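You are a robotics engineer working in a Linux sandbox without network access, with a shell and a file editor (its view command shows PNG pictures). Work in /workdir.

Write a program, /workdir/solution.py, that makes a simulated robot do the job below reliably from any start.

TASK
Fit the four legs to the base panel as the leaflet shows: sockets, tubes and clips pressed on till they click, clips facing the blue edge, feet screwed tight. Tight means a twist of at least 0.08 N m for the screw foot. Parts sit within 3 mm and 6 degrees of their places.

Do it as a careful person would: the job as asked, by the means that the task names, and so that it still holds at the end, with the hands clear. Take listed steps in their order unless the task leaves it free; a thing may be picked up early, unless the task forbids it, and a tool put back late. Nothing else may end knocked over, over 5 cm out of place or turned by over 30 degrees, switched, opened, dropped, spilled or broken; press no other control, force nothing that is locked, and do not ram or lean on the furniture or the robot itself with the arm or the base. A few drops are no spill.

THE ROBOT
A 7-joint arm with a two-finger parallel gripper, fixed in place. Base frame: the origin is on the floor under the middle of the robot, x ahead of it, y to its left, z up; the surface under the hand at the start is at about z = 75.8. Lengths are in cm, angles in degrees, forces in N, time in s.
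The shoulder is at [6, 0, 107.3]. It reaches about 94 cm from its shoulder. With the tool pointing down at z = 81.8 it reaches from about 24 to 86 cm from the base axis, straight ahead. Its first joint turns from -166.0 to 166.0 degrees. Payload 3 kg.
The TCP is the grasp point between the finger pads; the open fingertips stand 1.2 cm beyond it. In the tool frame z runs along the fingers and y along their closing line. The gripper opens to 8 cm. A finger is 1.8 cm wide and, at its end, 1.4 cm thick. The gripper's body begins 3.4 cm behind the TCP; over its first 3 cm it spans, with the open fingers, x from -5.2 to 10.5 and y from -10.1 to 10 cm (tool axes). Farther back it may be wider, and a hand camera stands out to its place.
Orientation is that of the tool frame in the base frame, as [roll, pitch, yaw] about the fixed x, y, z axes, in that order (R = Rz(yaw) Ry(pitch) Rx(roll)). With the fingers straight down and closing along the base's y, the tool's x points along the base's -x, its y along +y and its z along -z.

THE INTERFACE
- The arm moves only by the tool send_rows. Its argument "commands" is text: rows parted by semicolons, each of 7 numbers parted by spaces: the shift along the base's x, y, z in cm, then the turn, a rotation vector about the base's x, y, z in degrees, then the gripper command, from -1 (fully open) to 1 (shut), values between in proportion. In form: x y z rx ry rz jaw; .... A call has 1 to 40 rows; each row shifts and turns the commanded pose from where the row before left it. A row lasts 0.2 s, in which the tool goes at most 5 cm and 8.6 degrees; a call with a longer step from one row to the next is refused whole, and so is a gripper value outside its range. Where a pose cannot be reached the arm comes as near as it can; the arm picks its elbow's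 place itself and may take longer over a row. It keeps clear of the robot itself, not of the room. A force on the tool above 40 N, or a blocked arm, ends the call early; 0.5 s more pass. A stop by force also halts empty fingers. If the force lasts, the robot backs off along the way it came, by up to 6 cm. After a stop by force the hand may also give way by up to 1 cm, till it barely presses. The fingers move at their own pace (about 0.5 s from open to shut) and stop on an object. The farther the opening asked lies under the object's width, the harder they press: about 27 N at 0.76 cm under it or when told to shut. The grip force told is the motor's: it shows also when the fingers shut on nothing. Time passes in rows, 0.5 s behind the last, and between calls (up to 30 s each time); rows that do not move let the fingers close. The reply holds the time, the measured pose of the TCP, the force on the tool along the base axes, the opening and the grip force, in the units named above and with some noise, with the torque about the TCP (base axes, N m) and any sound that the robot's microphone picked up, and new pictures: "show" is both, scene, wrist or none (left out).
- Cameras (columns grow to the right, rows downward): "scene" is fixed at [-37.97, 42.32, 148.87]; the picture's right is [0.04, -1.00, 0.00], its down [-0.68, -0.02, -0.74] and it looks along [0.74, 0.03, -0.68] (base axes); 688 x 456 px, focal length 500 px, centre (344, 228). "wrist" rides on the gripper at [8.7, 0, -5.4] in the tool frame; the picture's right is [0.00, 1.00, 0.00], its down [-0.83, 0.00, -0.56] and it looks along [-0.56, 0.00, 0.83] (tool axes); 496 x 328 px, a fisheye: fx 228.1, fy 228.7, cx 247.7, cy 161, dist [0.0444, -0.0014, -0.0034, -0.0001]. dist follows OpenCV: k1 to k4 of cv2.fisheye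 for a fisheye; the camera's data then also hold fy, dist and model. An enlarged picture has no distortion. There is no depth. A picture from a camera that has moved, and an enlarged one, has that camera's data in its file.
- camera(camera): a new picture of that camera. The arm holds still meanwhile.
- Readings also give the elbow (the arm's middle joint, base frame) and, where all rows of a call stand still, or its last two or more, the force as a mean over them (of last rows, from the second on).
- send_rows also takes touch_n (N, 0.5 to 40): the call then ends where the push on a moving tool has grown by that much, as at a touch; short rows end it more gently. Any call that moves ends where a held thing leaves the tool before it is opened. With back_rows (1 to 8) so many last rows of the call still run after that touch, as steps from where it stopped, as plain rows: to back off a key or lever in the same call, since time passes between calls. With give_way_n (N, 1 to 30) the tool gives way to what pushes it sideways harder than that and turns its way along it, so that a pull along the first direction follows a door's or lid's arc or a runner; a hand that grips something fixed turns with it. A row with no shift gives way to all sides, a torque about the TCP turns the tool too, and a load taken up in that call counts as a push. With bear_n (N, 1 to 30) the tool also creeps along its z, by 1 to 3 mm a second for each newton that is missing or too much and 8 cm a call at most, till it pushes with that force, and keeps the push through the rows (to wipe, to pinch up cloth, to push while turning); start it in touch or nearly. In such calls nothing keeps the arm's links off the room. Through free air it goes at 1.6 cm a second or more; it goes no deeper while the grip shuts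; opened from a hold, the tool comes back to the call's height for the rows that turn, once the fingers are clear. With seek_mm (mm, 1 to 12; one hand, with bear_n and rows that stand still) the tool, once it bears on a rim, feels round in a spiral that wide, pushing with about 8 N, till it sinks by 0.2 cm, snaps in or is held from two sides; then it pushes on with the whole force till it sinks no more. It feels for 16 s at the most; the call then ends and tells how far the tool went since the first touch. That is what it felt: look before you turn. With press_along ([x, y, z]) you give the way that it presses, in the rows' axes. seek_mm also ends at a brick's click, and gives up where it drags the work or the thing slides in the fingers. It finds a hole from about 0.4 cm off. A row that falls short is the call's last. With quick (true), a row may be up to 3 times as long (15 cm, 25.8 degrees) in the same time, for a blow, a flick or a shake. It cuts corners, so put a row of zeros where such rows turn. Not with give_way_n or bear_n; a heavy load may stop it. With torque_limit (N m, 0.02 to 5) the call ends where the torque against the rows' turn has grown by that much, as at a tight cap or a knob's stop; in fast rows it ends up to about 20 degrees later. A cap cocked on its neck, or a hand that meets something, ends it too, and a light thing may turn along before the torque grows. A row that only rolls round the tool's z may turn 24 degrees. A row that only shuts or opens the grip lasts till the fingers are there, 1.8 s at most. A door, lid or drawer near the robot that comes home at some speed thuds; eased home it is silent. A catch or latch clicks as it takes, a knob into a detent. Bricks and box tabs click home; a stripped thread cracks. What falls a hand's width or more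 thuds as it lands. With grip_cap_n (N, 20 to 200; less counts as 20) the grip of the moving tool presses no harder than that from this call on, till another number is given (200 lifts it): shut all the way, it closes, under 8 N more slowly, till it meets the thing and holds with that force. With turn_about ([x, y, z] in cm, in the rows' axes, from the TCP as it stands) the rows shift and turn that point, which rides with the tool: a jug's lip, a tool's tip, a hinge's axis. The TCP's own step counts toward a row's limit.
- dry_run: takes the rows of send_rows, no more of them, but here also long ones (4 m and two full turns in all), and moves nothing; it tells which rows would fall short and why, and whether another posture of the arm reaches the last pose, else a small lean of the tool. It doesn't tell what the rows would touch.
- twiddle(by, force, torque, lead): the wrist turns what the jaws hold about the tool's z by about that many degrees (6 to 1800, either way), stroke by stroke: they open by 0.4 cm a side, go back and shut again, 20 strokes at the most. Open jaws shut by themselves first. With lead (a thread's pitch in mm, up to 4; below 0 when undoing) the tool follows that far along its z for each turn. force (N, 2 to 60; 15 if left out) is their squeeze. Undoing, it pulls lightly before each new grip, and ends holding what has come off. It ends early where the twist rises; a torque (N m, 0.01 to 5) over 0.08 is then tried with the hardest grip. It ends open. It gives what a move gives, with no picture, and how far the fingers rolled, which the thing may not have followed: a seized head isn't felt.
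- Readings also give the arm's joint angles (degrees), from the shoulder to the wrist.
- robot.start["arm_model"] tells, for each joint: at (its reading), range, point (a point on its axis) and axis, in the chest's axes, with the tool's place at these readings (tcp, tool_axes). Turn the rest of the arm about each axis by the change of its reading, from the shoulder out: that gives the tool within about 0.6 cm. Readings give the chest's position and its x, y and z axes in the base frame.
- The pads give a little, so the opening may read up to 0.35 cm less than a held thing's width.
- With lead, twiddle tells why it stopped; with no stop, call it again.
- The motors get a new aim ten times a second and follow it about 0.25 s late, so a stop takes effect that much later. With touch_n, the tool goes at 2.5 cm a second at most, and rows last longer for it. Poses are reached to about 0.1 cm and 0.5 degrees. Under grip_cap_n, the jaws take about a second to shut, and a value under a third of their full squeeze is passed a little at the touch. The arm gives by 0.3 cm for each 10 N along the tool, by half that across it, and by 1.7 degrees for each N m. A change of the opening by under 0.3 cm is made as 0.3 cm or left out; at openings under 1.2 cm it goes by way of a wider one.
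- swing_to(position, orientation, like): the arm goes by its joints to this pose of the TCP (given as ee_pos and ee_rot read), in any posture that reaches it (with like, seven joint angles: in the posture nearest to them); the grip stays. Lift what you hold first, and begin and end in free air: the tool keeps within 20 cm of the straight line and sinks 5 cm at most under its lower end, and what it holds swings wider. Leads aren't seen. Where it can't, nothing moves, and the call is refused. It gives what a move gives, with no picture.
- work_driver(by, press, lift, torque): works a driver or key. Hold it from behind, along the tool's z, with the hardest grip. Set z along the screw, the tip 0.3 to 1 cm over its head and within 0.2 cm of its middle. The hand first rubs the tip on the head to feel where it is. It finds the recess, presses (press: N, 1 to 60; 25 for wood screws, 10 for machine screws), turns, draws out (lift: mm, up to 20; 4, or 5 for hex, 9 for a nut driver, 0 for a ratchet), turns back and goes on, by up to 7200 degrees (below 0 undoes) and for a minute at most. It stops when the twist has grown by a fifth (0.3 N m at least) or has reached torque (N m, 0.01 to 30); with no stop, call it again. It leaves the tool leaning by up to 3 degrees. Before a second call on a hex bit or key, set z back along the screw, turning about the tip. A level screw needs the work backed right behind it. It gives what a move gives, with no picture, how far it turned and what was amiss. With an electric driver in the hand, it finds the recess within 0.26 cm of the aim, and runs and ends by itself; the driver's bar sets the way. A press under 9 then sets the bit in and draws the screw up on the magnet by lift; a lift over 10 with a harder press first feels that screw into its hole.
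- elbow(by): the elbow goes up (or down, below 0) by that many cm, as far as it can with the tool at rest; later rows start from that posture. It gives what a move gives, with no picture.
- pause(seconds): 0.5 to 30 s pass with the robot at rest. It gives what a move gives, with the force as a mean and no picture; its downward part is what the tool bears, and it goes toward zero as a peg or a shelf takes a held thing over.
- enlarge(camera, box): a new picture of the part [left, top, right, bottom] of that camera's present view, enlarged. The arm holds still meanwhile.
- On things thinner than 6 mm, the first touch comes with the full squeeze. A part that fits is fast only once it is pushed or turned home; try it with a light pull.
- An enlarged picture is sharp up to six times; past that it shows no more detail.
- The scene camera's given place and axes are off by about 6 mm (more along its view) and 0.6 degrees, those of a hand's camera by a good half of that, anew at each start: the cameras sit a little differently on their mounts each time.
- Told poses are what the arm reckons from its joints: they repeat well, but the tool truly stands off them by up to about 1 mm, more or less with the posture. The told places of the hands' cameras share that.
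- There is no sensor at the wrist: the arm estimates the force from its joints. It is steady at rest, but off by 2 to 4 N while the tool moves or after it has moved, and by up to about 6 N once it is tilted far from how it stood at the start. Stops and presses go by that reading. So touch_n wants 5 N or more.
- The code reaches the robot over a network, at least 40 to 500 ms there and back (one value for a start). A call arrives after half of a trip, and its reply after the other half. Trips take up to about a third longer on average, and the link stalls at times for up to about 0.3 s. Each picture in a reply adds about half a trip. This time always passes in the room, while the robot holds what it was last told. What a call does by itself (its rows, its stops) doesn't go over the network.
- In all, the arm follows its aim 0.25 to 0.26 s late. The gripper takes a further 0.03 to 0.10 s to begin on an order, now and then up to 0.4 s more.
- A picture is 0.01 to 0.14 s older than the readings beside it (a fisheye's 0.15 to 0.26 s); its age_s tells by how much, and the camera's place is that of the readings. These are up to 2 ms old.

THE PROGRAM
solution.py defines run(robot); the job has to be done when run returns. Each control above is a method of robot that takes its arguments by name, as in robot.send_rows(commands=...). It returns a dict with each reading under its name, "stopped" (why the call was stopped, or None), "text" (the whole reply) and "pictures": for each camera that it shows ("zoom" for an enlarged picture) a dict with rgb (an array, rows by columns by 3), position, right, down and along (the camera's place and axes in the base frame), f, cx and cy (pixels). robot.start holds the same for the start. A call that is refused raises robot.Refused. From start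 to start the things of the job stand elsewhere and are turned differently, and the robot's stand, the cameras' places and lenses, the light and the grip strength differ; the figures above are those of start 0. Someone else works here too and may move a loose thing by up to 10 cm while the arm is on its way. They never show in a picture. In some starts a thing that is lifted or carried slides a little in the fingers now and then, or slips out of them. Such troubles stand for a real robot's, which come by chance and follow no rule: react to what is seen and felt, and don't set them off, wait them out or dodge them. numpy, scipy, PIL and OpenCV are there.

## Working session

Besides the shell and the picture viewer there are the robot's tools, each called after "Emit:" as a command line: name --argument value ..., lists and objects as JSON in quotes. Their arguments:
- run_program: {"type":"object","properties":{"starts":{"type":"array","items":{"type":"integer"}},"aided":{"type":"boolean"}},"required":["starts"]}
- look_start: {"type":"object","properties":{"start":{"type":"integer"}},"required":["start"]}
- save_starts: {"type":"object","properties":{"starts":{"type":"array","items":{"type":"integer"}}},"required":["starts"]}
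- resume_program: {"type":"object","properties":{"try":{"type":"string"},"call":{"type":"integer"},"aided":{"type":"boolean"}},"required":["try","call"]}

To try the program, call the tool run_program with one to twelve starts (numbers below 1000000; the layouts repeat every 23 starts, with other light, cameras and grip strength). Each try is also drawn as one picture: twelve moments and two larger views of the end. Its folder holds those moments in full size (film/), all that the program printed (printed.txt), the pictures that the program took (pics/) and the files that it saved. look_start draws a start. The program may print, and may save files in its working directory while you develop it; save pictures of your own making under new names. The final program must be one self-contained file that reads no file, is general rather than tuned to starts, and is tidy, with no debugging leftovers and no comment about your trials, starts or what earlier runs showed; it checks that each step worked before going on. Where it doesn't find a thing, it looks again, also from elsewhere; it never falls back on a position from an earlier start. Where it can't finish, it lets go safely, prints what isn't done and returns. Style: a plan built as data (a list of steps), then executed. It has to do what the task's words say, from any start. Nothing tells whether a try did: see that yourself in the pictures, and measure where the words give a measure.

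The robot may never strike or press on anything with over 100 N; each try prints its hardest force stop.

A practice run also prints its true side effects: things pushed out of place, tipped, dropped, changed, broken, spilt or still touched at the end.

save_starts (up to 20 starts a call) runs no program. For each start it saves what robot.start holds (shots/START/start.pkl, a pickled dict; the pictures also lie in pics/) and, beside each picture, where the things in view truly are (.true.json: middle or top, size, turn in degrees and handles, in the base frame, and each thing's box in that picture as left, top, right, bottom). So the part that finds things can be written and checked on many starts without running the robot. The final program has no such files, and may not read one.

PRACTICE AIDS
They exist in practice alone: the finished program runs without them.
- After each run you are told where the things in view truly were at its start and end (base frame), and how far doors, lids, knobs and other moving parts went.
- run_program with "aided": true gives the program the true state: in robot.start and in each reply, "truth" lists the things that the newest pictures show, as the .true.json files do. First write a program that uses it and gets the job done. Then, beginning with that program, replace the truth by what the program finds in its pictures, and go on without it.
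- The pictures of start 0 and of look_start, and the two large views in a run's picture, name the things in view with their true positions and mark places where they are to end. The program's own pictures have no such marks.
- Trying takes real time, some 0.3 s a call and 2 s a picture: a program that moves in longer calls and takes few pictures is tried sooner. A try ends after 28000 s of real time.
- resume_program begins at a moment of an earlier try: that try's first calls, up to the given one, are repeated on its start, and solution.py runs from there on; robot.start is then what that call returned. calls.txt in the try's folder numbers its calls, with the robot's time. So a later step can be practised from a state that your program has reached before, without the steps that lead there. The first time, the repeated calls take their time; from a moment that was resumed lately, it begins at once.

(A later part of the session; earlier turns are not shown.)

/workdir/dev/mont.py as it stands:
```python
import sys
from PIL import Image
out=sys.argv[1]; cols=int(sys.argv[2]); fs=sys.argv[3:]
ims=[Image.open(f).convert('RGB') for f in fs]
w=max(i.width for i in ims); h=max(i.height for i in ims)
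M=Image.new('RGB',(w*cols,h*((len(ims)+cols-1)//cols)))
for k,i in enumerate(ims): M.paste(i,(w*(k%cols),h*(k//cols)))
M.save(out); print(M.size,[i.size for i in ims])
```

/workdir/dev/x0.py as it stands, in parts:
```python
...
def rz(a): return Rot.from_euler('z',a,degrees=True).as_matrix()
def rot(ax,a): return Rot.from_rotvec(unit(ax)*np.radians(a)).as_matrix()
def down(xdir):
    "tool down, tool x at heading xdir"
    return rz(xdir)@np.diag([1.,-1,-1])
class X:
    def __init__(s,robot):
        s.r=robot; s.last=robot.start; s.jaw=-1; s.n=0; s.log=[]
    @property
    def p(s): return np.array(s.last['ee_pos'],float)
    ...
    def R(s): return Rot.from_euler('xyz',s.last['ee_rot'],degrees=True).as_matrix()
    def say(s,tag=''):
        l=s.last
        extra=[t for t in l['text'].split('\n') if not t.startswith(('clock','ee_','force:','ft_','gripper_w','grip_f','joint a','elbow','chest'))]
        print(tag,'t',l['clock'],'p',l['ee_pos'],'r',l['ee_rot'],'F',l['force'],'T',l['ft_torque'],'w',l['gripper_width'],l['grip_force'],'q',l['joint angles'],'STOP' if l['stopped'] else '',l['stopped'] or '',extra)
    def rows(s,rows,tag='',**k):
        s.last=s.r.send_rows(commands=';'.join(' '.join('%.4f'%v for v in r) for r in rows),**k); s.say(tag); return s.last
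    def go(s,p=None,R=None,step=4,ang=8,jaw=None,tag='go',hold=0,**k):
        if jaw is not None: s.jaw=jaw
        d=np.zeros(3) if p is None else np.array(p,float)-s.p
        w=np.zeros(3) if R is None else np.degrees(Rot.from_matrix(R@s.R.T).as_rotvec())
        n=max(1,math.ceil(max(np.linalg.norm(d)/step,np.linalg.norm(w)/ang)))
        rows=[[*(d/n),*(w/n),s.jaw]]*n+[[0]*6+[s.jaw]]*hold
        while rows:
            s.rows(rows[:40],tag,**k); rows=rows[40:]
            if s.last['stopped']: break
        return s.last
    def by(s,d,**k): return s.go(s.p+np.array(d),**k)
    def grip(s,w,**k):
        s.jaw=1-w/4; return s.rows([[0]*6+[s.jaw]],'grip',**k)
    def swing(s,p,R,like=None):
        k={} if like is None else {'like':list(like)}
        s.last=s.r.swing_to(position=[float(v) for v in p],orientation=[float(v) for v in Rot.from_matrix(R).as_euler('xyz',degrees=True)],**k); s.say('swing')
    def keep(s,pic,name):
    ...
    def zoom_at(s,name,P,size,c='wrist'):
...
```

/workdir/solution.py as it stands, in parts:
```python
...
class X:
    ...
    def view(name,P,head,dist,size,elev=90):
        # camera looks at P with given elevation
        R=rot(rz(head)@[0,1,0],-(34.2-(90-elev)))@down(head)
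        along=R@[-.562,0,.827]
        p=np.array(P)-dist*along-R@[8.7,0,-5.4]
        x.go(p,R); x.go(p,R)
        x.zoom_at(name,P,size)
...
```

View /tmp/a.png

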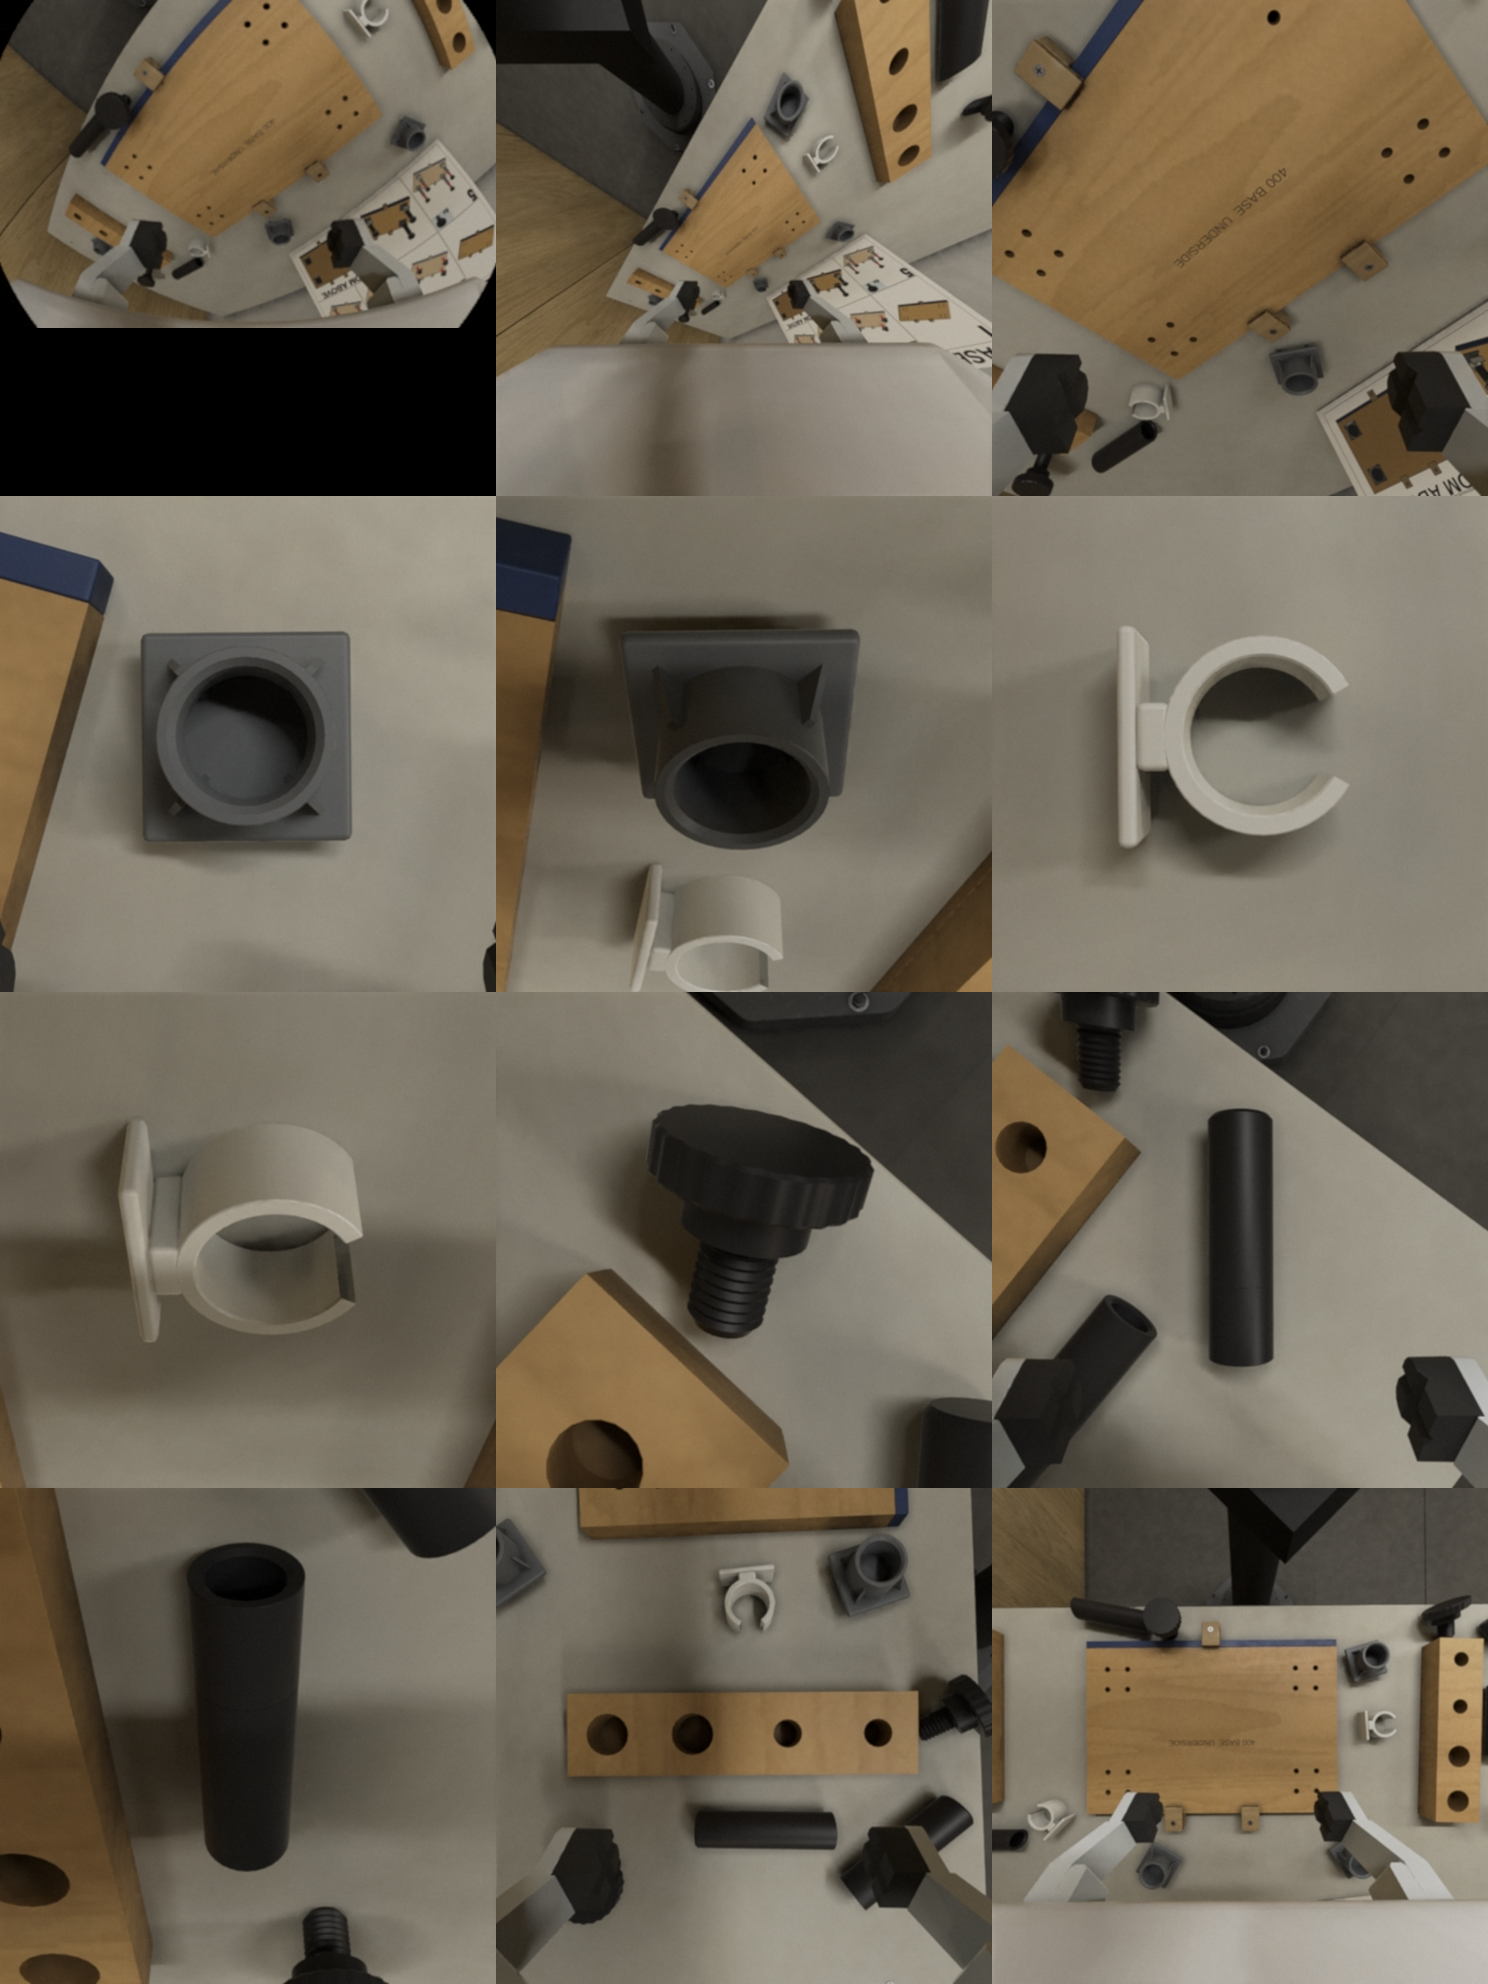

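View /tmp/b.png

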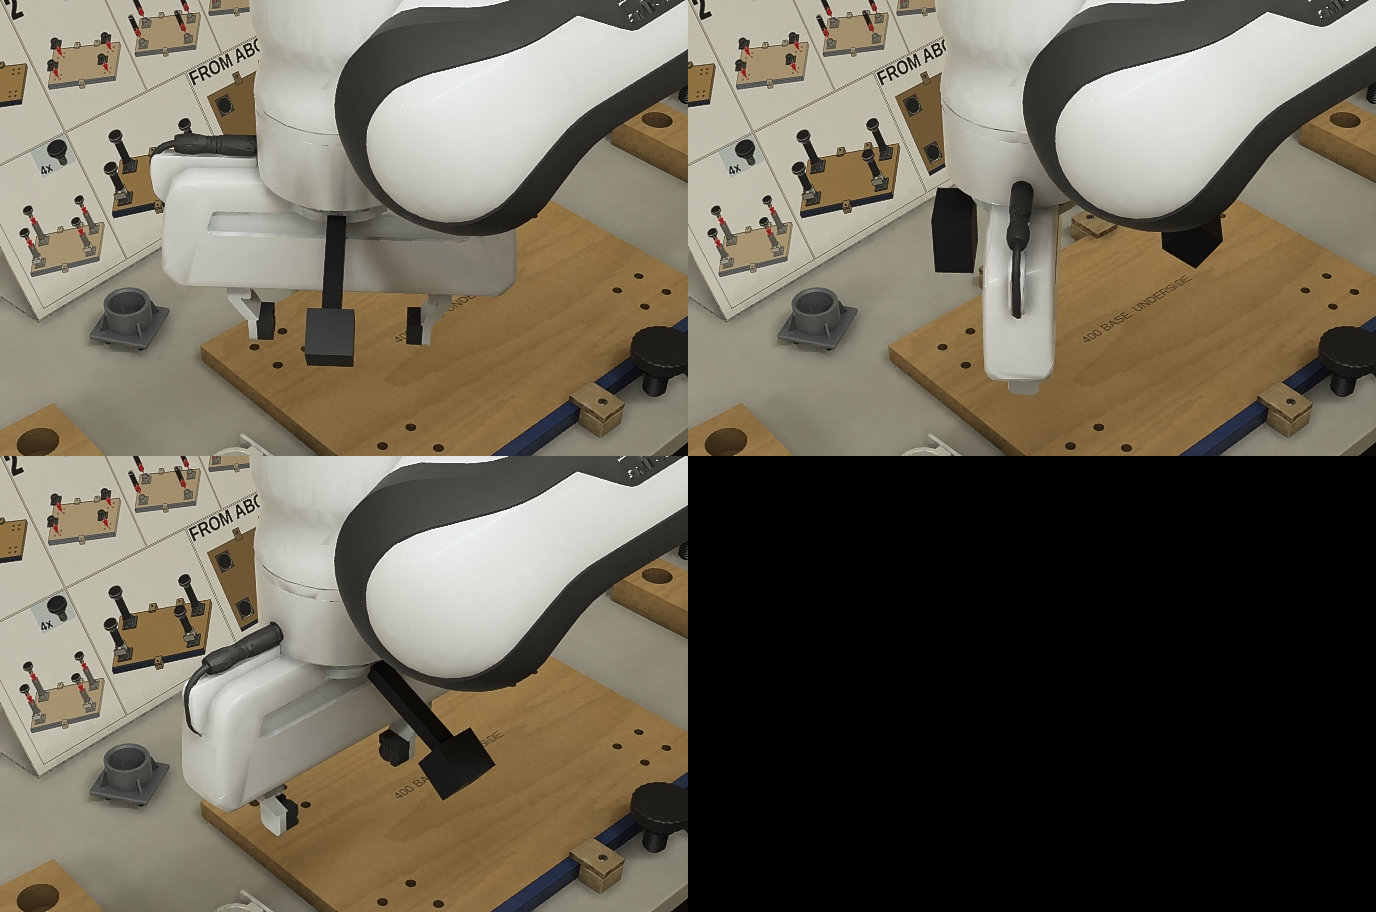

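```bash
cd /workdir/runs/003_start0; python3 - <<'E'
import pickle, numpy as np
np.set_printoptions(precision=4,suppress=True)
for n in ['w0','wz0','wz1','wz2','sock_top','panel_top','tube_top']:
    d=pickle.load(open(n+'.pkl','rb')); p=d['pic']; R=d['R']
    print(n,'pos',R.T@(p['position']-d['p']),'r',R.T@p['right'],'d',R.T@p['down'],'a',R.T@p['along'],p['f'],p['cx'],p['cy'],p['age_s'],p['position'],p['along'])
E
cat calls.txt | head -12; python3 - <<'E'
import pickle
d=pickle.load(open('/workdir/shots/0/start.pkl','rb')); print(d.keys())
for s in range(20):
    d=pickle.load(open(f'/workdir/shots/{s}/start.pkl','rb')); w=d['pictures']['wrist']; print(s,w['f'],w['cx'],w['cy'],w['dist'], d['arm_model']['range'][6], d['gripper_width'])
E
```

```text
w0 pos [ 8.65 -0.01 -5.37] r [ 0.0015  1.     -0.0007] d [-0.8269  0.0009 -0.5624] a [-0.5624  0.0014  0.8269] 228.1 247.7 161.0 0.172 [ 32.69  37.73 105.4 ] [ 0.5624  0.0014 -0.8269]
wz0 pos [ 8.66 -0.01 -5.36] r [ 0.0016  1.     -0.0006] d [-0.827   0.001  -0.5622] a [-0.5622  0.0014  0.827 ] 115.6 247.8 247.8 0.185 [ 32.68  37.73 105.39] [ 0.5622  0.0014 -0.827 ]
wz1 pos [ 8.66 -0.02 -5.36] r [ 0.0014  1.     -0.0005] d [-0.8272  0.0009 -0.562 ] a [-0.562   0.0012  0.8272] 397.8 247.1 241.3 0.159 [ 32.68  37.72 105.39] [ 0.562   0.0012 -0.8272]
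wz2 pos [ 8.66 -0.02 -5.36] r [ 0.0013  1.     -0.0005] d [-0.8272  0.0008 -0.562 ] a [-0.562   0.0012  0.8272] 244.0 522.9 522.9 0.176 [ 32.68  37.72 105.39] [ 0.562   0.0012 -0.8272]
sock_top pos [ 8.7114  0.0178 -5.3724] r [0.0007 1.     0.0004] d [-0.8262  0.0008 -0.5633] a [-0.5634  0.0001  0.8262] 622.7 251.5 247.8 0.167 [24.06 45.18 92.01] [-0.0006  0.0021 -1.    ]
panel_top pos [ 8.6898 -0.0143 -5.3817] r [ 0.001   1.     -0.0007] d [-0.8269  0.0004 -0.5624] a [-0.5624  0.0012  0.8269] 200.2 247.2 247.8 0.158 [ 47.    39.08 107.65] [-0.     -0.0044 -1.    ]
tube_top pos [ 8.6821  0.0147 -5.377 ] r [0.0017 1.     0.0008] d [-0.8267  0.0019 -0.5625] a [-0.5626  0.0004  0.8267] 418.0 248.4 248.8 0.185 [ 6.11 60.26 95.59] [-0.0001  0.0024 -1.    ]
1 0.1 s camera
2 0.4 s enlarge
3 0.7 s enlarge
4 1.1 s enlarge
5 3.3 s send_rows
6 4.1 s send_rows
7 4.2 s enlarge
8 4.6 s camera
9 7.0 s send_rows
10 7.8 s send_rows
11 7.9 s enlarge
12 9.9 s send_rows
dict_keys(['stopped', 'text', 'clock', 'ee_pos', 'ee_rot', 'force', 'ft_torque', 'gripper_width', 'grip_force', 'joint angles', 'elbow', 'chest position', 'chest axes', 'pictures', 'arm_model'])
0 228.1 247.7 161.0 [ 0.0444 -0.0014 -0.0034 -0.0001] [-209.0, 119.0] 7.99
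1 228.1 247.7 161.0 [ 0.0444 -0.0014 -0.0034 -0.0001] [-209.0, 119.0] 8.0
2 228.1 247.7 161.0 [ 0.0444 -0.0014 -0.0034 -0.0001] [-209.0, 119.0] 8.01
3 228.1 247.7 161.0 [ 0.0444 -0.0014 -0.0034 -0.0001] [-209.0, 119.0] 8.01
4 228.1 247.7 161.0 [ 0.0444 -0.0014 -0.0034 -0.0001] [-209.0, 119.0] 8.01
5 228.1 247.7 161.0 [ 0.0444 -0.0014 -0.0034 -0.0001] [-209.0, 119.0] 8.0
6 228.1 247.7 161.0 [ 0.0444 -0.0014 -0.0034 -0.0001] [-209.0, 119.0] 8.0
7 228.1 247.7 161.0 [ 0.0444 -0.0014 -0.0034 -0.0001] [-209.0, 119.0] 8.0
8 228.1 247.7 161.0 [ 0.0444 -0.0014 -0.0034 -0.0001] [-209.0, 119.0] 7.99
9 228.1 247.7 161.0 [ 0.0444 -0.0014 -0.0034 -0.0001] [-209.0, 119.0] 7.99
10 228.1 247.7 161.0 [ 0.0444 -0.0014 -0.0034 -0.0001] [-209.0, 119.0] 8.0
11 228.1 247.7 161.0 [ 0.0444 -0.0014 -0.0034 -0.0001] [-209.0, 119.0] 8.01
12 228.1 247.7 161.0 [ 0.0444 -0.0014 -0.0034 -0.0001] [-209.0, 119.0] 7.99
13 228.1 247.7 161.0 [ 0.0444 -0.0014 -0.0034 -0.0001] [-209.0, 119.0] 8.01
14 228.1 247.7 161.0 [ 0.0444 -0.0014 -0.0034 -0.0001] [-209.0, 119.0] 8.0
15 228.1 247.7 161.0 [ 0.0444 -0.0014 -0.0034 -0.0001] [-209.0, 119.0] 7.99
16 228.1 247.7 161.0 [ 0.0444 -0.0014 -0.0034 -0.0001] [-209.0, 119.0] 7.99
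17 228.1 247.7 161.0 [ 0.0444 -0.0014 -0.0034 -0.0001] [-209.0, 119.0] 8.0
18 228.1 247.7 161.0 [ 0.0444 -0.0014 -0.0034 -0.0001] [-209.0, 119.0] 7.99
19 228.1 247.7 161.0 [ 0.0444 -0.0014 -0.0034 -0.0001] [-209.0, 119.0] 8.01
```

Emit:
save_starts --starts '[23,24,25,29,32,34,46,57]'

```text
shots/23: start.pkl, pics/000_scene.true.json, pics/000_wrist.true.json
shots/24: start.pkl, pics/000_scene.true.json, pics/000_wrist.true.json
shots/25: start.pkl, pics/000_scene.true.json, pics/000_wrist.true.json
shots/29: start.pkl, pics/000_scene.true.json, pics/000_wrist.true.json
shots/32: start.pkl, pics/000_scene.true.json, pics/000_wrist.true.json
shots/34: start.pkl, pics/000_scene.true.json, pics/000_wrist.true.json
shots/46: start.pkl, pics/000_scene.true.json, pics/000_wrist.true.json
shots/57: start.pkl, pics/000_scene.true.json, pics/000_wrist.true.json
```

```bash
cd /workdir; python3 - <<'E'
import pickle, json, numpy as np
for s in [0,23,46,1,24,9,32,11,34,57]:
    d=pickle.load(open(f'shots/{s}/start.pkl','rb'))
    t=json.load(open(f'shots/{s}/pics/000_scene.true.json'))['things']
    print(s,d['ee_pos'],d['pictures']['scene']['position'],[(*x['centre'][:2],x['yaw'],x['tilt']) for x in t if x['name'] in('leg tube',)])
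mx=[]
for s in range(20):
    t=json.load(open(f'shots/{s}/pics/000_scene.true.json'))['things']
    for x in t:
        r=np.hypot(x['centre'][0]-6,x['centre'][1])
        if r>79 or r<33: mx.append((round(r,1),s,x['name'].split()[1],round(np.degrees(np.arctan2(x['centre'][1],x['centre'][0]-6))-x['yaw'])%360))
print([(float(a),b,c,d) for a,b,c,d in sorted(mx)])
E
python3 dev/mont.py /tmp/a.png 2 shots/{23,46,34,57}/pics/000_scene.png
```

```text
0 [41.34, 37.74, 100.03] [-37.97  42.32 148.87] [(16.1, 67.1, 42.0, 90), (47.5, 11.1, -146.0, 90), (6.1, 60.3, 82.0, 90), (87.9, 21.5, -45.0, 90)]
23 [37.27, 7.2, 107.41] [-30.89  53.62 154.18] [(16.1, 67.1, 42.0, 90), (47.5, 11.1, -146.0, 90), (6.1, 60.3, 82.0, 90), (87.9, 21.5, -45.0, 90)]
46 [23.96, 37.28, 101.42] [ 79.95 -19.68 173.03] [(16.0, 67.1, 42.0, 90), (47.5, 11.1, -146.0, 90), (6.0, 60.3, 82.0, 90), (87.9, 21.5, -45.0, 90)]
1 [46.98, 8.42, 103.3] [ 22.45  89.82 148.46] [(69.7, 24.0, 104.0, 90), (68.5, -10.1, 41.0, 90), (56.1, 26.0, 161.0, 90), (51.3, -26.3, -118.0, 90)]
24 [36.47, 42.48, 108.06] [ -0.68 -60.64 165.57] [(69.7, 24.0, 104.0, 90), (68.5, -10.1, 41.0, 90), (56.1, 25.9, 161.0, 90), (51.2, -26.3, -118.0, 90)]
9 [47.58, -9.46, 98.42] [ 11.55  83.05 164.67] [(70.4, 57.5, 165.0, 90), (35.4, -20.5, 38.0, 90), (37.8, 64.0, 122.0, 90), (66.7, -5.7, -71.0, 90)]
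32 [46.5, -14.04, 104.1] [  3.18  87.02 155.51] [(70.4, 57.5, 165.0, 90), (35.4, -20.5, 38.0, 90), (37.8, 64.0, 122.0, 90), (66.7, -5.7, -71.0, 90)]
11 [45.27, -10.13, 108.39] [-14.53  96.47 178.51] [(75.4, 39.6, 177.0, 90), (74.9, -25.4, -127.0, 90), (79.0, 31.3, 172.0, 90), (50.3, -17.1, 164.0, 0)]
34 [42.23, 9.28, 108.34] [  8.55  86.18 147.39] [(75.4, 39.6, 177.0, 90), (74.9, -25.4, -127.0, 90), (79.0, 31.3, 172.0, 90), (50.3, -17.1, 164.0, 0)]
57 [41.4, 10.48, 105.88] [ 27.44  87.57 156.05] [(75.4, 39.6, 177.0, 90), (74.9, -25.4, -127.0, 90), (79.0, 31.3, 172.0, 90), (50.3, -17.1, 164.0, 0)]
[(27.9, 9, 'foot', 26), (28.7, 7, 'foot', 125), (28.8, 7, 'tube', 200), (31.4, 4, 'tube', 244), (32.3, 19, 'foot', 73), (79.3, 6, 'clip', 342), (79.4, 11, 'tube', 211), (79.7, 13, 'tube', 36), (79.8, 5, 'tube', 156), (79.9, 11, 'tube', 213), (80.1, 14, 'foot', 261), (80.8, 0, 'foot', 131), (80.8, 6, 'foot', 154), (80.8, 9, 'foot', 39), (81.0, 10, 'tube', 74), (81.1, 13, 'clip', 157), (81.6, 15, 'socket', 89), (81.7, 2, 'clip', 327), (82.3, 8, 'clip', 30), (82.4, 14, 'socket', 264), (82.5, 3, 'tube', 272), (83.1, 10, 'clip', 86), (83.6, 13, 'tube', 292), (83.9, 5, 'socket', 160), (84.7, 0, 'tube', 60), (84.7, 16, 'socket', 279), (84.7, 16, 'tube', 248), (85.0, 5, 'tube', 236), (85.3, 12, 'tube', 346), (86.3, 9, 'tube', 237), (86.4, 8, 'foot', 301), (86.8, 0, 'foot', 137), (87.0, 5, 'clip', 240), (87.1, 14, 'tube', 49), (88.3, 15, 'tube', 21), (88.4, 13, 'tube', 308), (88.5, 8, 'socket', 215)]
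(1376, 912) [(688, 456), (688, 456), (688, 456), (688, 456)]
```

View /tmp/a.png

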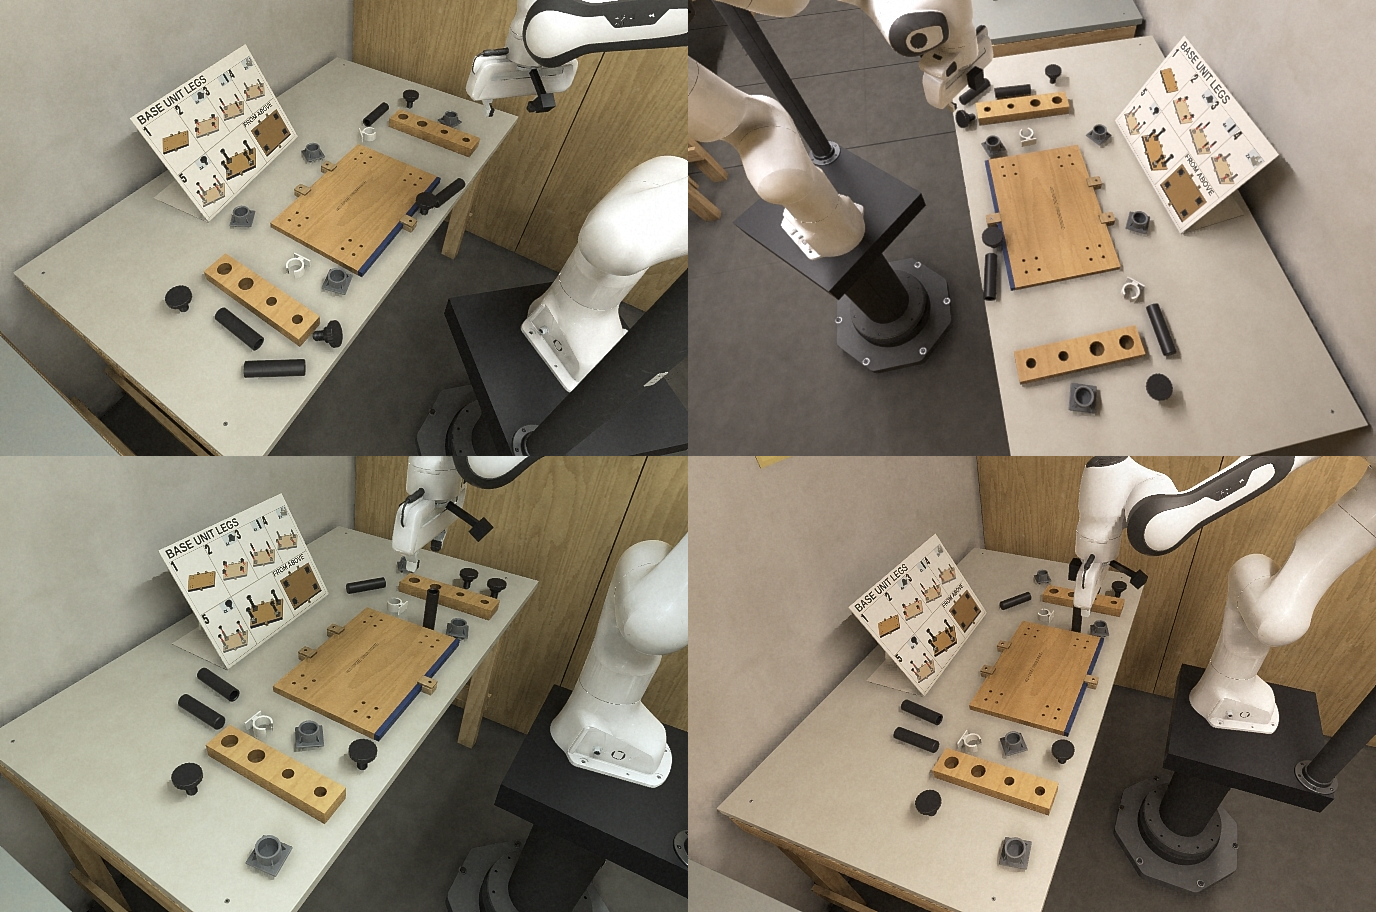

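```bash
cd /workdir; python3 - <<'E'
s=open('dev/x0.py').read()
s=s.replace("s.r=robot; s.last=robot.start; s.jaw=-1; s.n=0; s.log=[]","s.r=robot; s.last=robot.start; s.jaw=-1; s.n=0; s.log=[]; s.sync(); s.quiet=False\n    def sync(s): s.cp,s.cR=s.p,s.R")
s=s.replace("s.say(tag); return s.last\n","""s.say(tag)
        for r in rows: s.cp=s.cp+r[:3]; s.cR=Rot.from_rotvec(np.radians(r[3:6])).as_matrix()@s.cR
        if s.last['stopped'] or 'bear_n' in k or 'give_way_n' in k: s.sync()
        return s.last
""")
s=s.replace("np.array(p,float)-s.p\n","np.array(p,float)-s.cp\n").replace("R@s.R.T).as_rotvec","R@s.cR.T).as_rotvec").replace("s.go(s.p+np.array(d)","s.go(s.cp+np.array(d)")
s=s.replace("s.say('swing')","s.say('swing'); s.cp=np.array(p,float); s.cR=R")
s=s.replace("'elbow','chest'","'elbow','chest','joints allow'").replace("l=s.last\n","l=s.last\n        if s.quiet: return\n")
s=s.replace("'q',l['joint angles'],","'err',s.p-s.cp if 0 else '',")
s+='''    def view(s,name,P,head,dist,size,elev=90):
        R=rot(rz(head)@[0,1,0],-(34.2-(90-elev)))@down(head)
        p=np.array(P)-dist*(R@[-.562,0,.827])-R@[8.7,0,-5.4]
        s.go(p,R,hold=3); print('   err',s.p-p,np.degrees(Rot.from_matrix(s.R@R.T).as_rotvec()))
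        return s.zoom_at(name,P,size)
'''
s=s.replace("'err',s.p-s.cp if 0 else '',","")
open('dev/x0.py','w').write(s)
E
cat > dev/e2.py <<'E'
def run(robot):
    x=X(robot); t0=time.time()
    P=np.array([47,37,75.8])
    for i,(h,e) in enumerate([(225,90),(165,70),(285,70),(345,70),(405,75),(225,50)]):
        if i==5: x.go([40,32,105],down(320))
        x.view(f'cal{i}',P,h,32,32,e)
    x.view('sock_top',[24.1,45.2,76],241,16,5)
    x.view('sock_low',[24.1,45.2,75.5],241,20,5,40)
    x.view('sock_low2',[24.1,45.2,75.5],290,20,5,40)
    x.view('clip_top',[30.2,53.7,75.2],228,16,4.5)
    x.view('clip_s',[30.2,53.7,75.2],290,20,4.5,45)
    x.view('foot_lie',[11.2,49.7,75.9],267,18,5.5)
    x.view('foot_lie2',[11.2,49.7,75.9],267,20,5.5,50)
    x.view('tube_top',[6.1,60.3,75.6],262,20,10)
    x.view('tube_end',[16.1,67.1,75.6],222,24,8,40)
    x.view('tube_end2',[6.1,60.3,75.6],262,24,8,40)
    x.view('foot_up',[23.8,78.8,76.6],250,22,6,40)
    x.go([20,45,100],down(225))
    for i,(R,w) in enumerate([(rot([0,1,0],45)@down(270),8),(rot([0,1,0],45)@down(180),8),(rot([0,1,0],45)@down(180),3)]):
        x.go([20,45,100],R,hold=3); x.grip(w); x.zoom_at(f'hand{i}',np.array([20,45,100])-7*R[:,2],26,'scene')
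    print(time.time()-t0)
E
cat dev/x0.py dev/e2.py > solution.py
```

```text
(no output)
```

Emit:
run_program --starts '[0]'

```text
start 0: the program ran to its end; ended at 71 s after 45 calls; force stops 0; side effects: none; picture: runs/005_start0/film.png
truly, at the start (base frame, cm): leg socket middle [24.1, 45.2, 75.9], turned 61.0 degrees; leg socket middle [80.2, -1.1, 75.9], turned -65.0 degrees; leg socket middle [47.9, 65.7, 75.9], turned 77.0 degrees; leg socket middle [71.0, 44.5, 75.9], turned 104.0 degrees; leg tube middle [16.1, 67.1, 75.6], turned 42.0 degrees; leg tube middle [47.5, 11.1, 75.6], turned -146.0 degrees; leg tube middle [6.1, 60.3, 75.6], turned 82.0 degrees; leg tube middle [87.9, 21.5, 75.6], turned -45.0 degrees; kickboard clip middle [30.2, 53.7, 75.2], turned 48.0 degrees; kickboard clip middle [78.0, 26.5, 75.2], turned -180.0 degrees; screw foot middle [23.8, 78.8, 76.6], turned -54.0 degrees; screw foot middle [92.4, 8.8, 76.6], turned -131.0 degrees; screw foot middle [11.2, 49.7, 75.9], turned -3.0 degrees; screw foot middle [42.7, 19.1, 76.6], turned -165.0 degrees; drilled block middle [22.9, 62.4, 75.6], turned -47.0 degrees
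truly, at the end (base frame, cm): leg socket middle [24.1, 45.2, 75.9], turned 61.0 degrees; leg socket middle [80.2, -1.1, 75.9], turned -65.0 degrees; leg socket middle [47.9, 65.7, 75.9], turned 77.0 degrees; leg tube middle [16.1, 67.1, 75.6], turned 42.0 degrees; leg tube middle [47.5, 11.1, 75.6], turned -146.0 degrees; leg tube middle [6.1, 60.3, 75.6], turned 82.0 degrees; leg tube middle [87.9, 21.5, 75.6], turned -45.0 degrees; kickboard clip middle [30.2, 53.7, 75.2], turned 48.0 degrees; kickboard clip middle [78.0, 26.5, 75.2], turned -180.0 degrees; screw foot middle [23.8, 78.8, 76.6], turned -54.0 degrees; screw foot middle [92.4, 8.8, 76.6], turned -131.0 degrees; screw foot middle [11.2, 49.7, 75.9], turned -3.0 degrees; screw foot middle [42.7, 19.1, 76.6], turned -165.0 degrees; drilled block middle [22.9, 62.4, 75.6], turned -47.0 degrees
0.06] w 7.99 0.1   ['mean force: [-0.65, -1.29, 1.7]']
   err [-0.06  0.15 -0.07] [-0.26  0.01  0.21]
go t 39.4 p [31.71, 49.49, 85.59] r [-179.8, 10.8, -69.8] F [1.2, 0.8, 0.5] T [0.04, 0.07, 0.06] w 7.99 0.1   ['mean force: [0.83, 0.72, 0.61]']
   err [-0.06  0.1  -0.08] [ 0.07 -0.18  0.16]
go t 42.3 p [11.35, 53.98, 84.46] r [-179.7, -34.3, -93.1] F [0.3, -0.1, 0.9] T [0.15, 0.04, -0.07] w 7.99 0.0   ['mean force: [0.05, 0.06, 0.76]']
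   err [-0.07  0.12 -0.08] [-0.11 -0.24  0.07]
go t 45.1 p [10.9, 46.18, 86.66] r [-179.9, 5.6, -92.9] F [0.6, 0.7, -0.5] T [-0.11, 0.11, 0.08] w 7.99 0.1   ['mean force: [0.46, 0.55, -0.38]']
   err [-0.11  0.13 -0.07] [-0.2  -0.09  0.09]
go t 47.9 p [6.63, 64.56, 86.12] r [-179.9, -34.3, -98.0] F [0.6, -0.4, 0.6] T [0.12, 0.07, -0.07] w 7.99 0.0   ['mean force: [0.67, -0.23, 1.07]']
   err [-0.05  0.14 -0.12] [-0.11 -0.07  0.06]
go t 51.0 p [9.68, 61.56, 88.03] r [180.0, 15.9, -137.8] F [1.2, 1.5, 0.1] T [-0.21, -0.02, -0.05] w 7.99 0.0   ['mean force: [1.04, 1.37, 0.17]']
   err [-0.07  0.18 -0.17] [ 0.07 -0.07  0.2 ]
go t 53.8 p [4.79, 52.02, 88.08] r [-179.9, 15.6, -98.0] F [0.8, 0.7, -0.1] T [0.08, -0.03, 0.09] w 7.99 0.0   ['mean force: [0.73, 0.4, 0.03]']
   err [-0.12  0.18 -0.12] [-0.21 -0.07 -0.03]
go t 56.7 p [21.34, 72.29, 87.81] r [-180.0, 15.8, -109.7] F [0.4, 0.5, 0.9] T [0.0, -0.11, 0.19] w 7.99 0.1   ['mean force: [0.63, 0.79, 0.74]']
   err [-0.06  0.08 -0.1 ] [ 0.  -0.   0.3]
go t 59.3 p [19.85, 45.15, 99.87] r [179.9, 0.1, -134.6] F [-0.3, 0.3, -0.2] T [-0.01, 0.05, -0.01] w 7.99 0.2   []
go t 62.1 p [19.94, 45.15, 99.86] r [135.1, 0.2, -90.1] F [-2.5, -0.3, -0.6] T [0.08, -0.39, -0.28] w 7.99 0.0   ['mean force: [-2.58, -0.34, -0.34]']
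grip t 62.9 p [19.94, 45.15, 99.86] r [135.2, 0.2, -90.1] F [-2.5, -0.3, -0.6] T [0.07, -0.4, -0.27] w 7.99 0.0   ['mean force: [-2.54, -0.3, -0.62]']
go t 66.9 p [19.92, 45.14, 99.83] r [179.9, -45.0, -179.7] F [-1.9, -1.0, 0.0] T [0.19, -0.33, -0.12] w 7.99 0.0   ['mean force: [-1.84, -0.88, 0.0]']
grip t 67.7 p [19.91, 45.14, 99.83] r [179.9, -45.0, -179.7] F [-1.9, -1.0, 0.0] T [0.2, -0.32, -0.13] w 7.99 0.0   ['mean force: [-1.93, -1.04, 0.01]']
go t 69.5 p [19.92, 45.14, 99.83] r [179.9, -45.0, -179.7] F [-1.9, -1.1, -0.1] T [0.21, -0.32, -0.14] w 7.99 0.1   ['mean force: [-1.93, -1.04, 0.0]']
grip t 70.7 p [19.92, 45.14, 99.83] r [179.9, -45.0, -179.7] F [-1.9, -1.1, 0.0] T [0.21, -0.32, -0.14] w 2.99 0.1   ['mean force: [-1.94, -1.07, -0.01]']
45.72589993476868
```

```bash
cd /workdir/runs/004*; grep err printed.txt | head -8; python3 ../../dev/mont.py /tmp/a.png 3 sock_top.png sock_low.png sock_low2.png clip_top.png foot_lie.png foot_up.png tube_end.png tube_end2.png cal5.png;  python3 ../../dev/mont.py /tmp/b.png 2 hand[01].png
```

```text
bash: cd: /workdir/runs/004*: No such file or directory
grep: printed.txt: No such file or directory
python3.13: can't open file '/workdir/../../dev/mont.py': [Errno 2] No such file or directory
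python3.13: can't open file '/workdir/../../dev/mont.py': [Errno 2] No such file or directory
```

View /tmp/a.png

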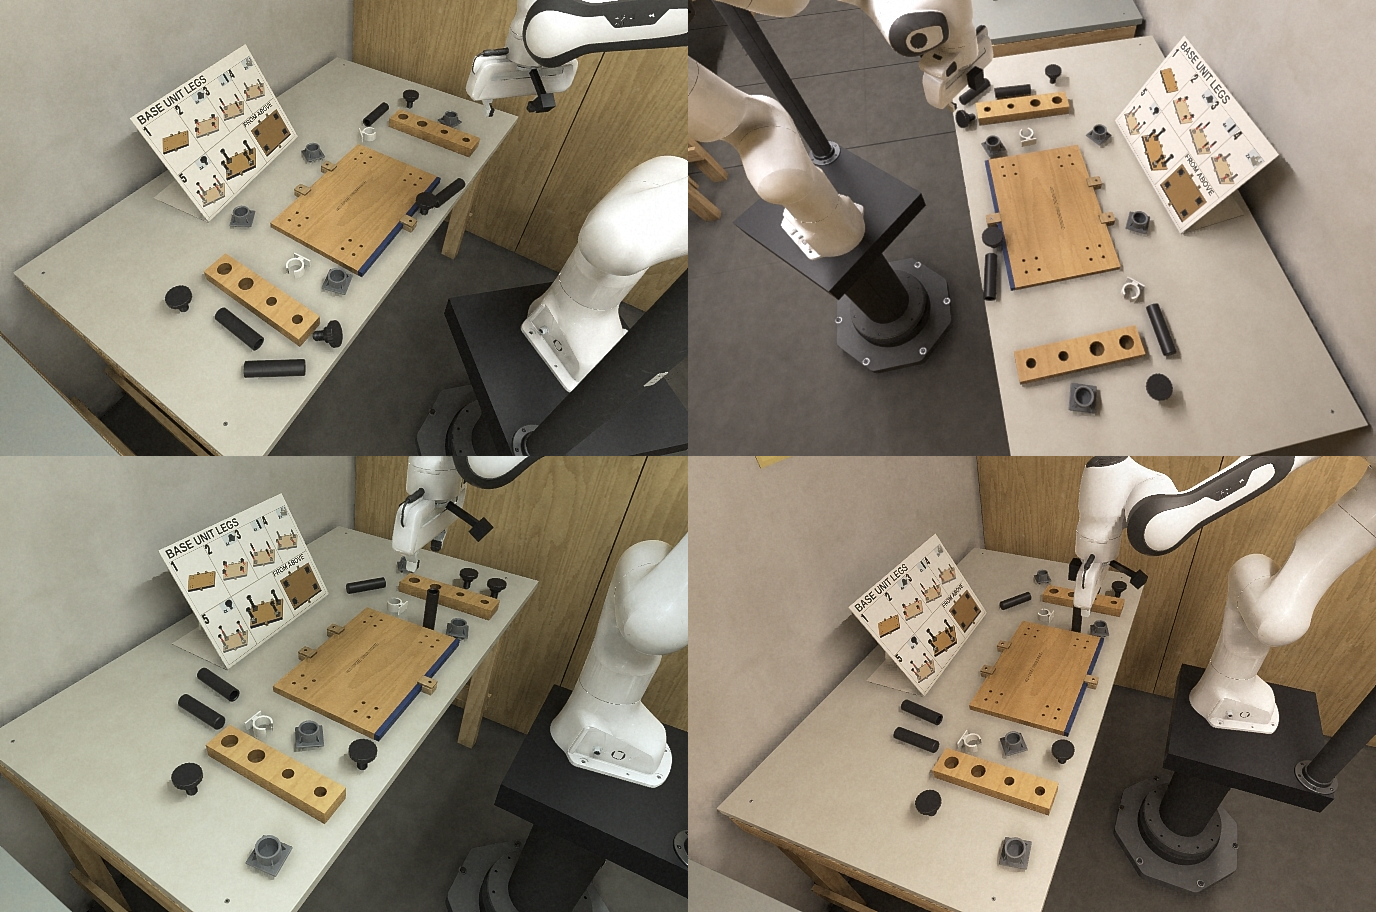

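View /tmp/b.png

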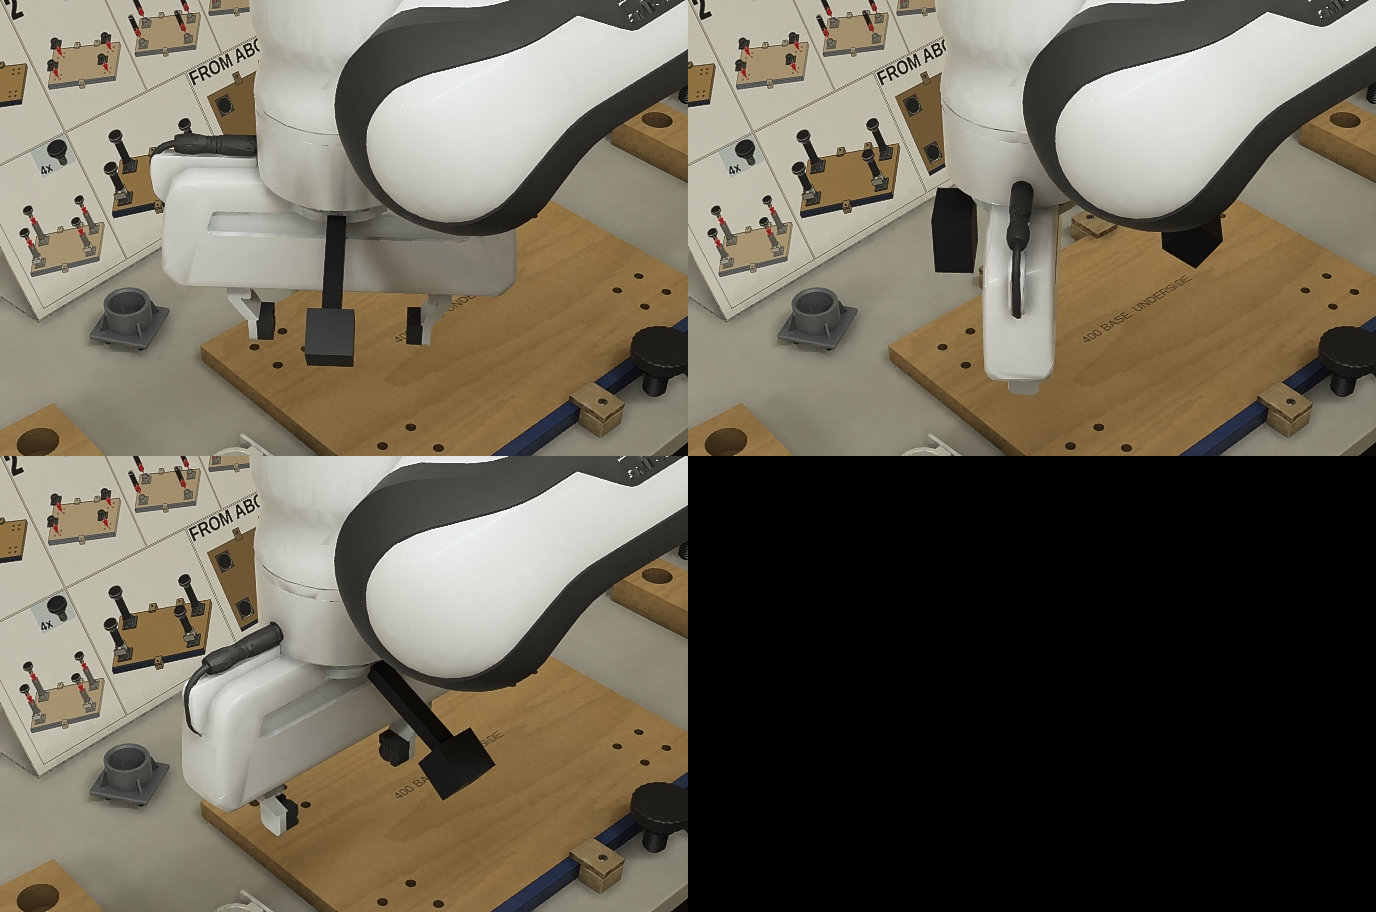

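```bash
cd /workdir; cat > dev/last <<'E'
#!/bin/bash
ls -d /workdir/runs/*/ | sort | tail -${1:-1} | head -1
E
chmod +x dev/last; cd $(dev/last); grep err printed.txt | head -8; python3 ../../dev/mont.py /tmp/a.png 3 sock_top.png sock_low.png sock_low2.png clip_top.png foot_lie.png foot_up.png tube_end.png tube_end2.png cal5.png;  python3 ../../dev/mont.py /tmp/b.png 2 hand[01].png
```

```text
   err [-0.03 -0.01 -0.02] [-0.11 -0.25 -0.03]
   err [ 0.   -0.01 -0.01] [ 0.09 -0.03 -0.12]
   err [-0.    0.03 -0.02] [ 0.05  0.21 -0.05]
   err [-0.02  0.05 -0.02] [-0.16  0.15 -0.25]
   err [ 0.04  0.03 -0.05] [-0.14  0.    0.07]
   err [ 0.01  0.15 -0.03] [-0.    0.14  0.11]
   err [-0.04  0.1  -0.06] [-0.08 -0.14  0.01]
   err [-0.01  0.14 -0.02] [ 0.   0.  -0.2]
(1488, 1488) [(496, 496), (496, 496), (496, 496), (496, 496), (496, 496), (496, 496), (496, 496), (496, 496), (496, 496)]
(1376, 456) [(688, 456), (688, 456)]
```

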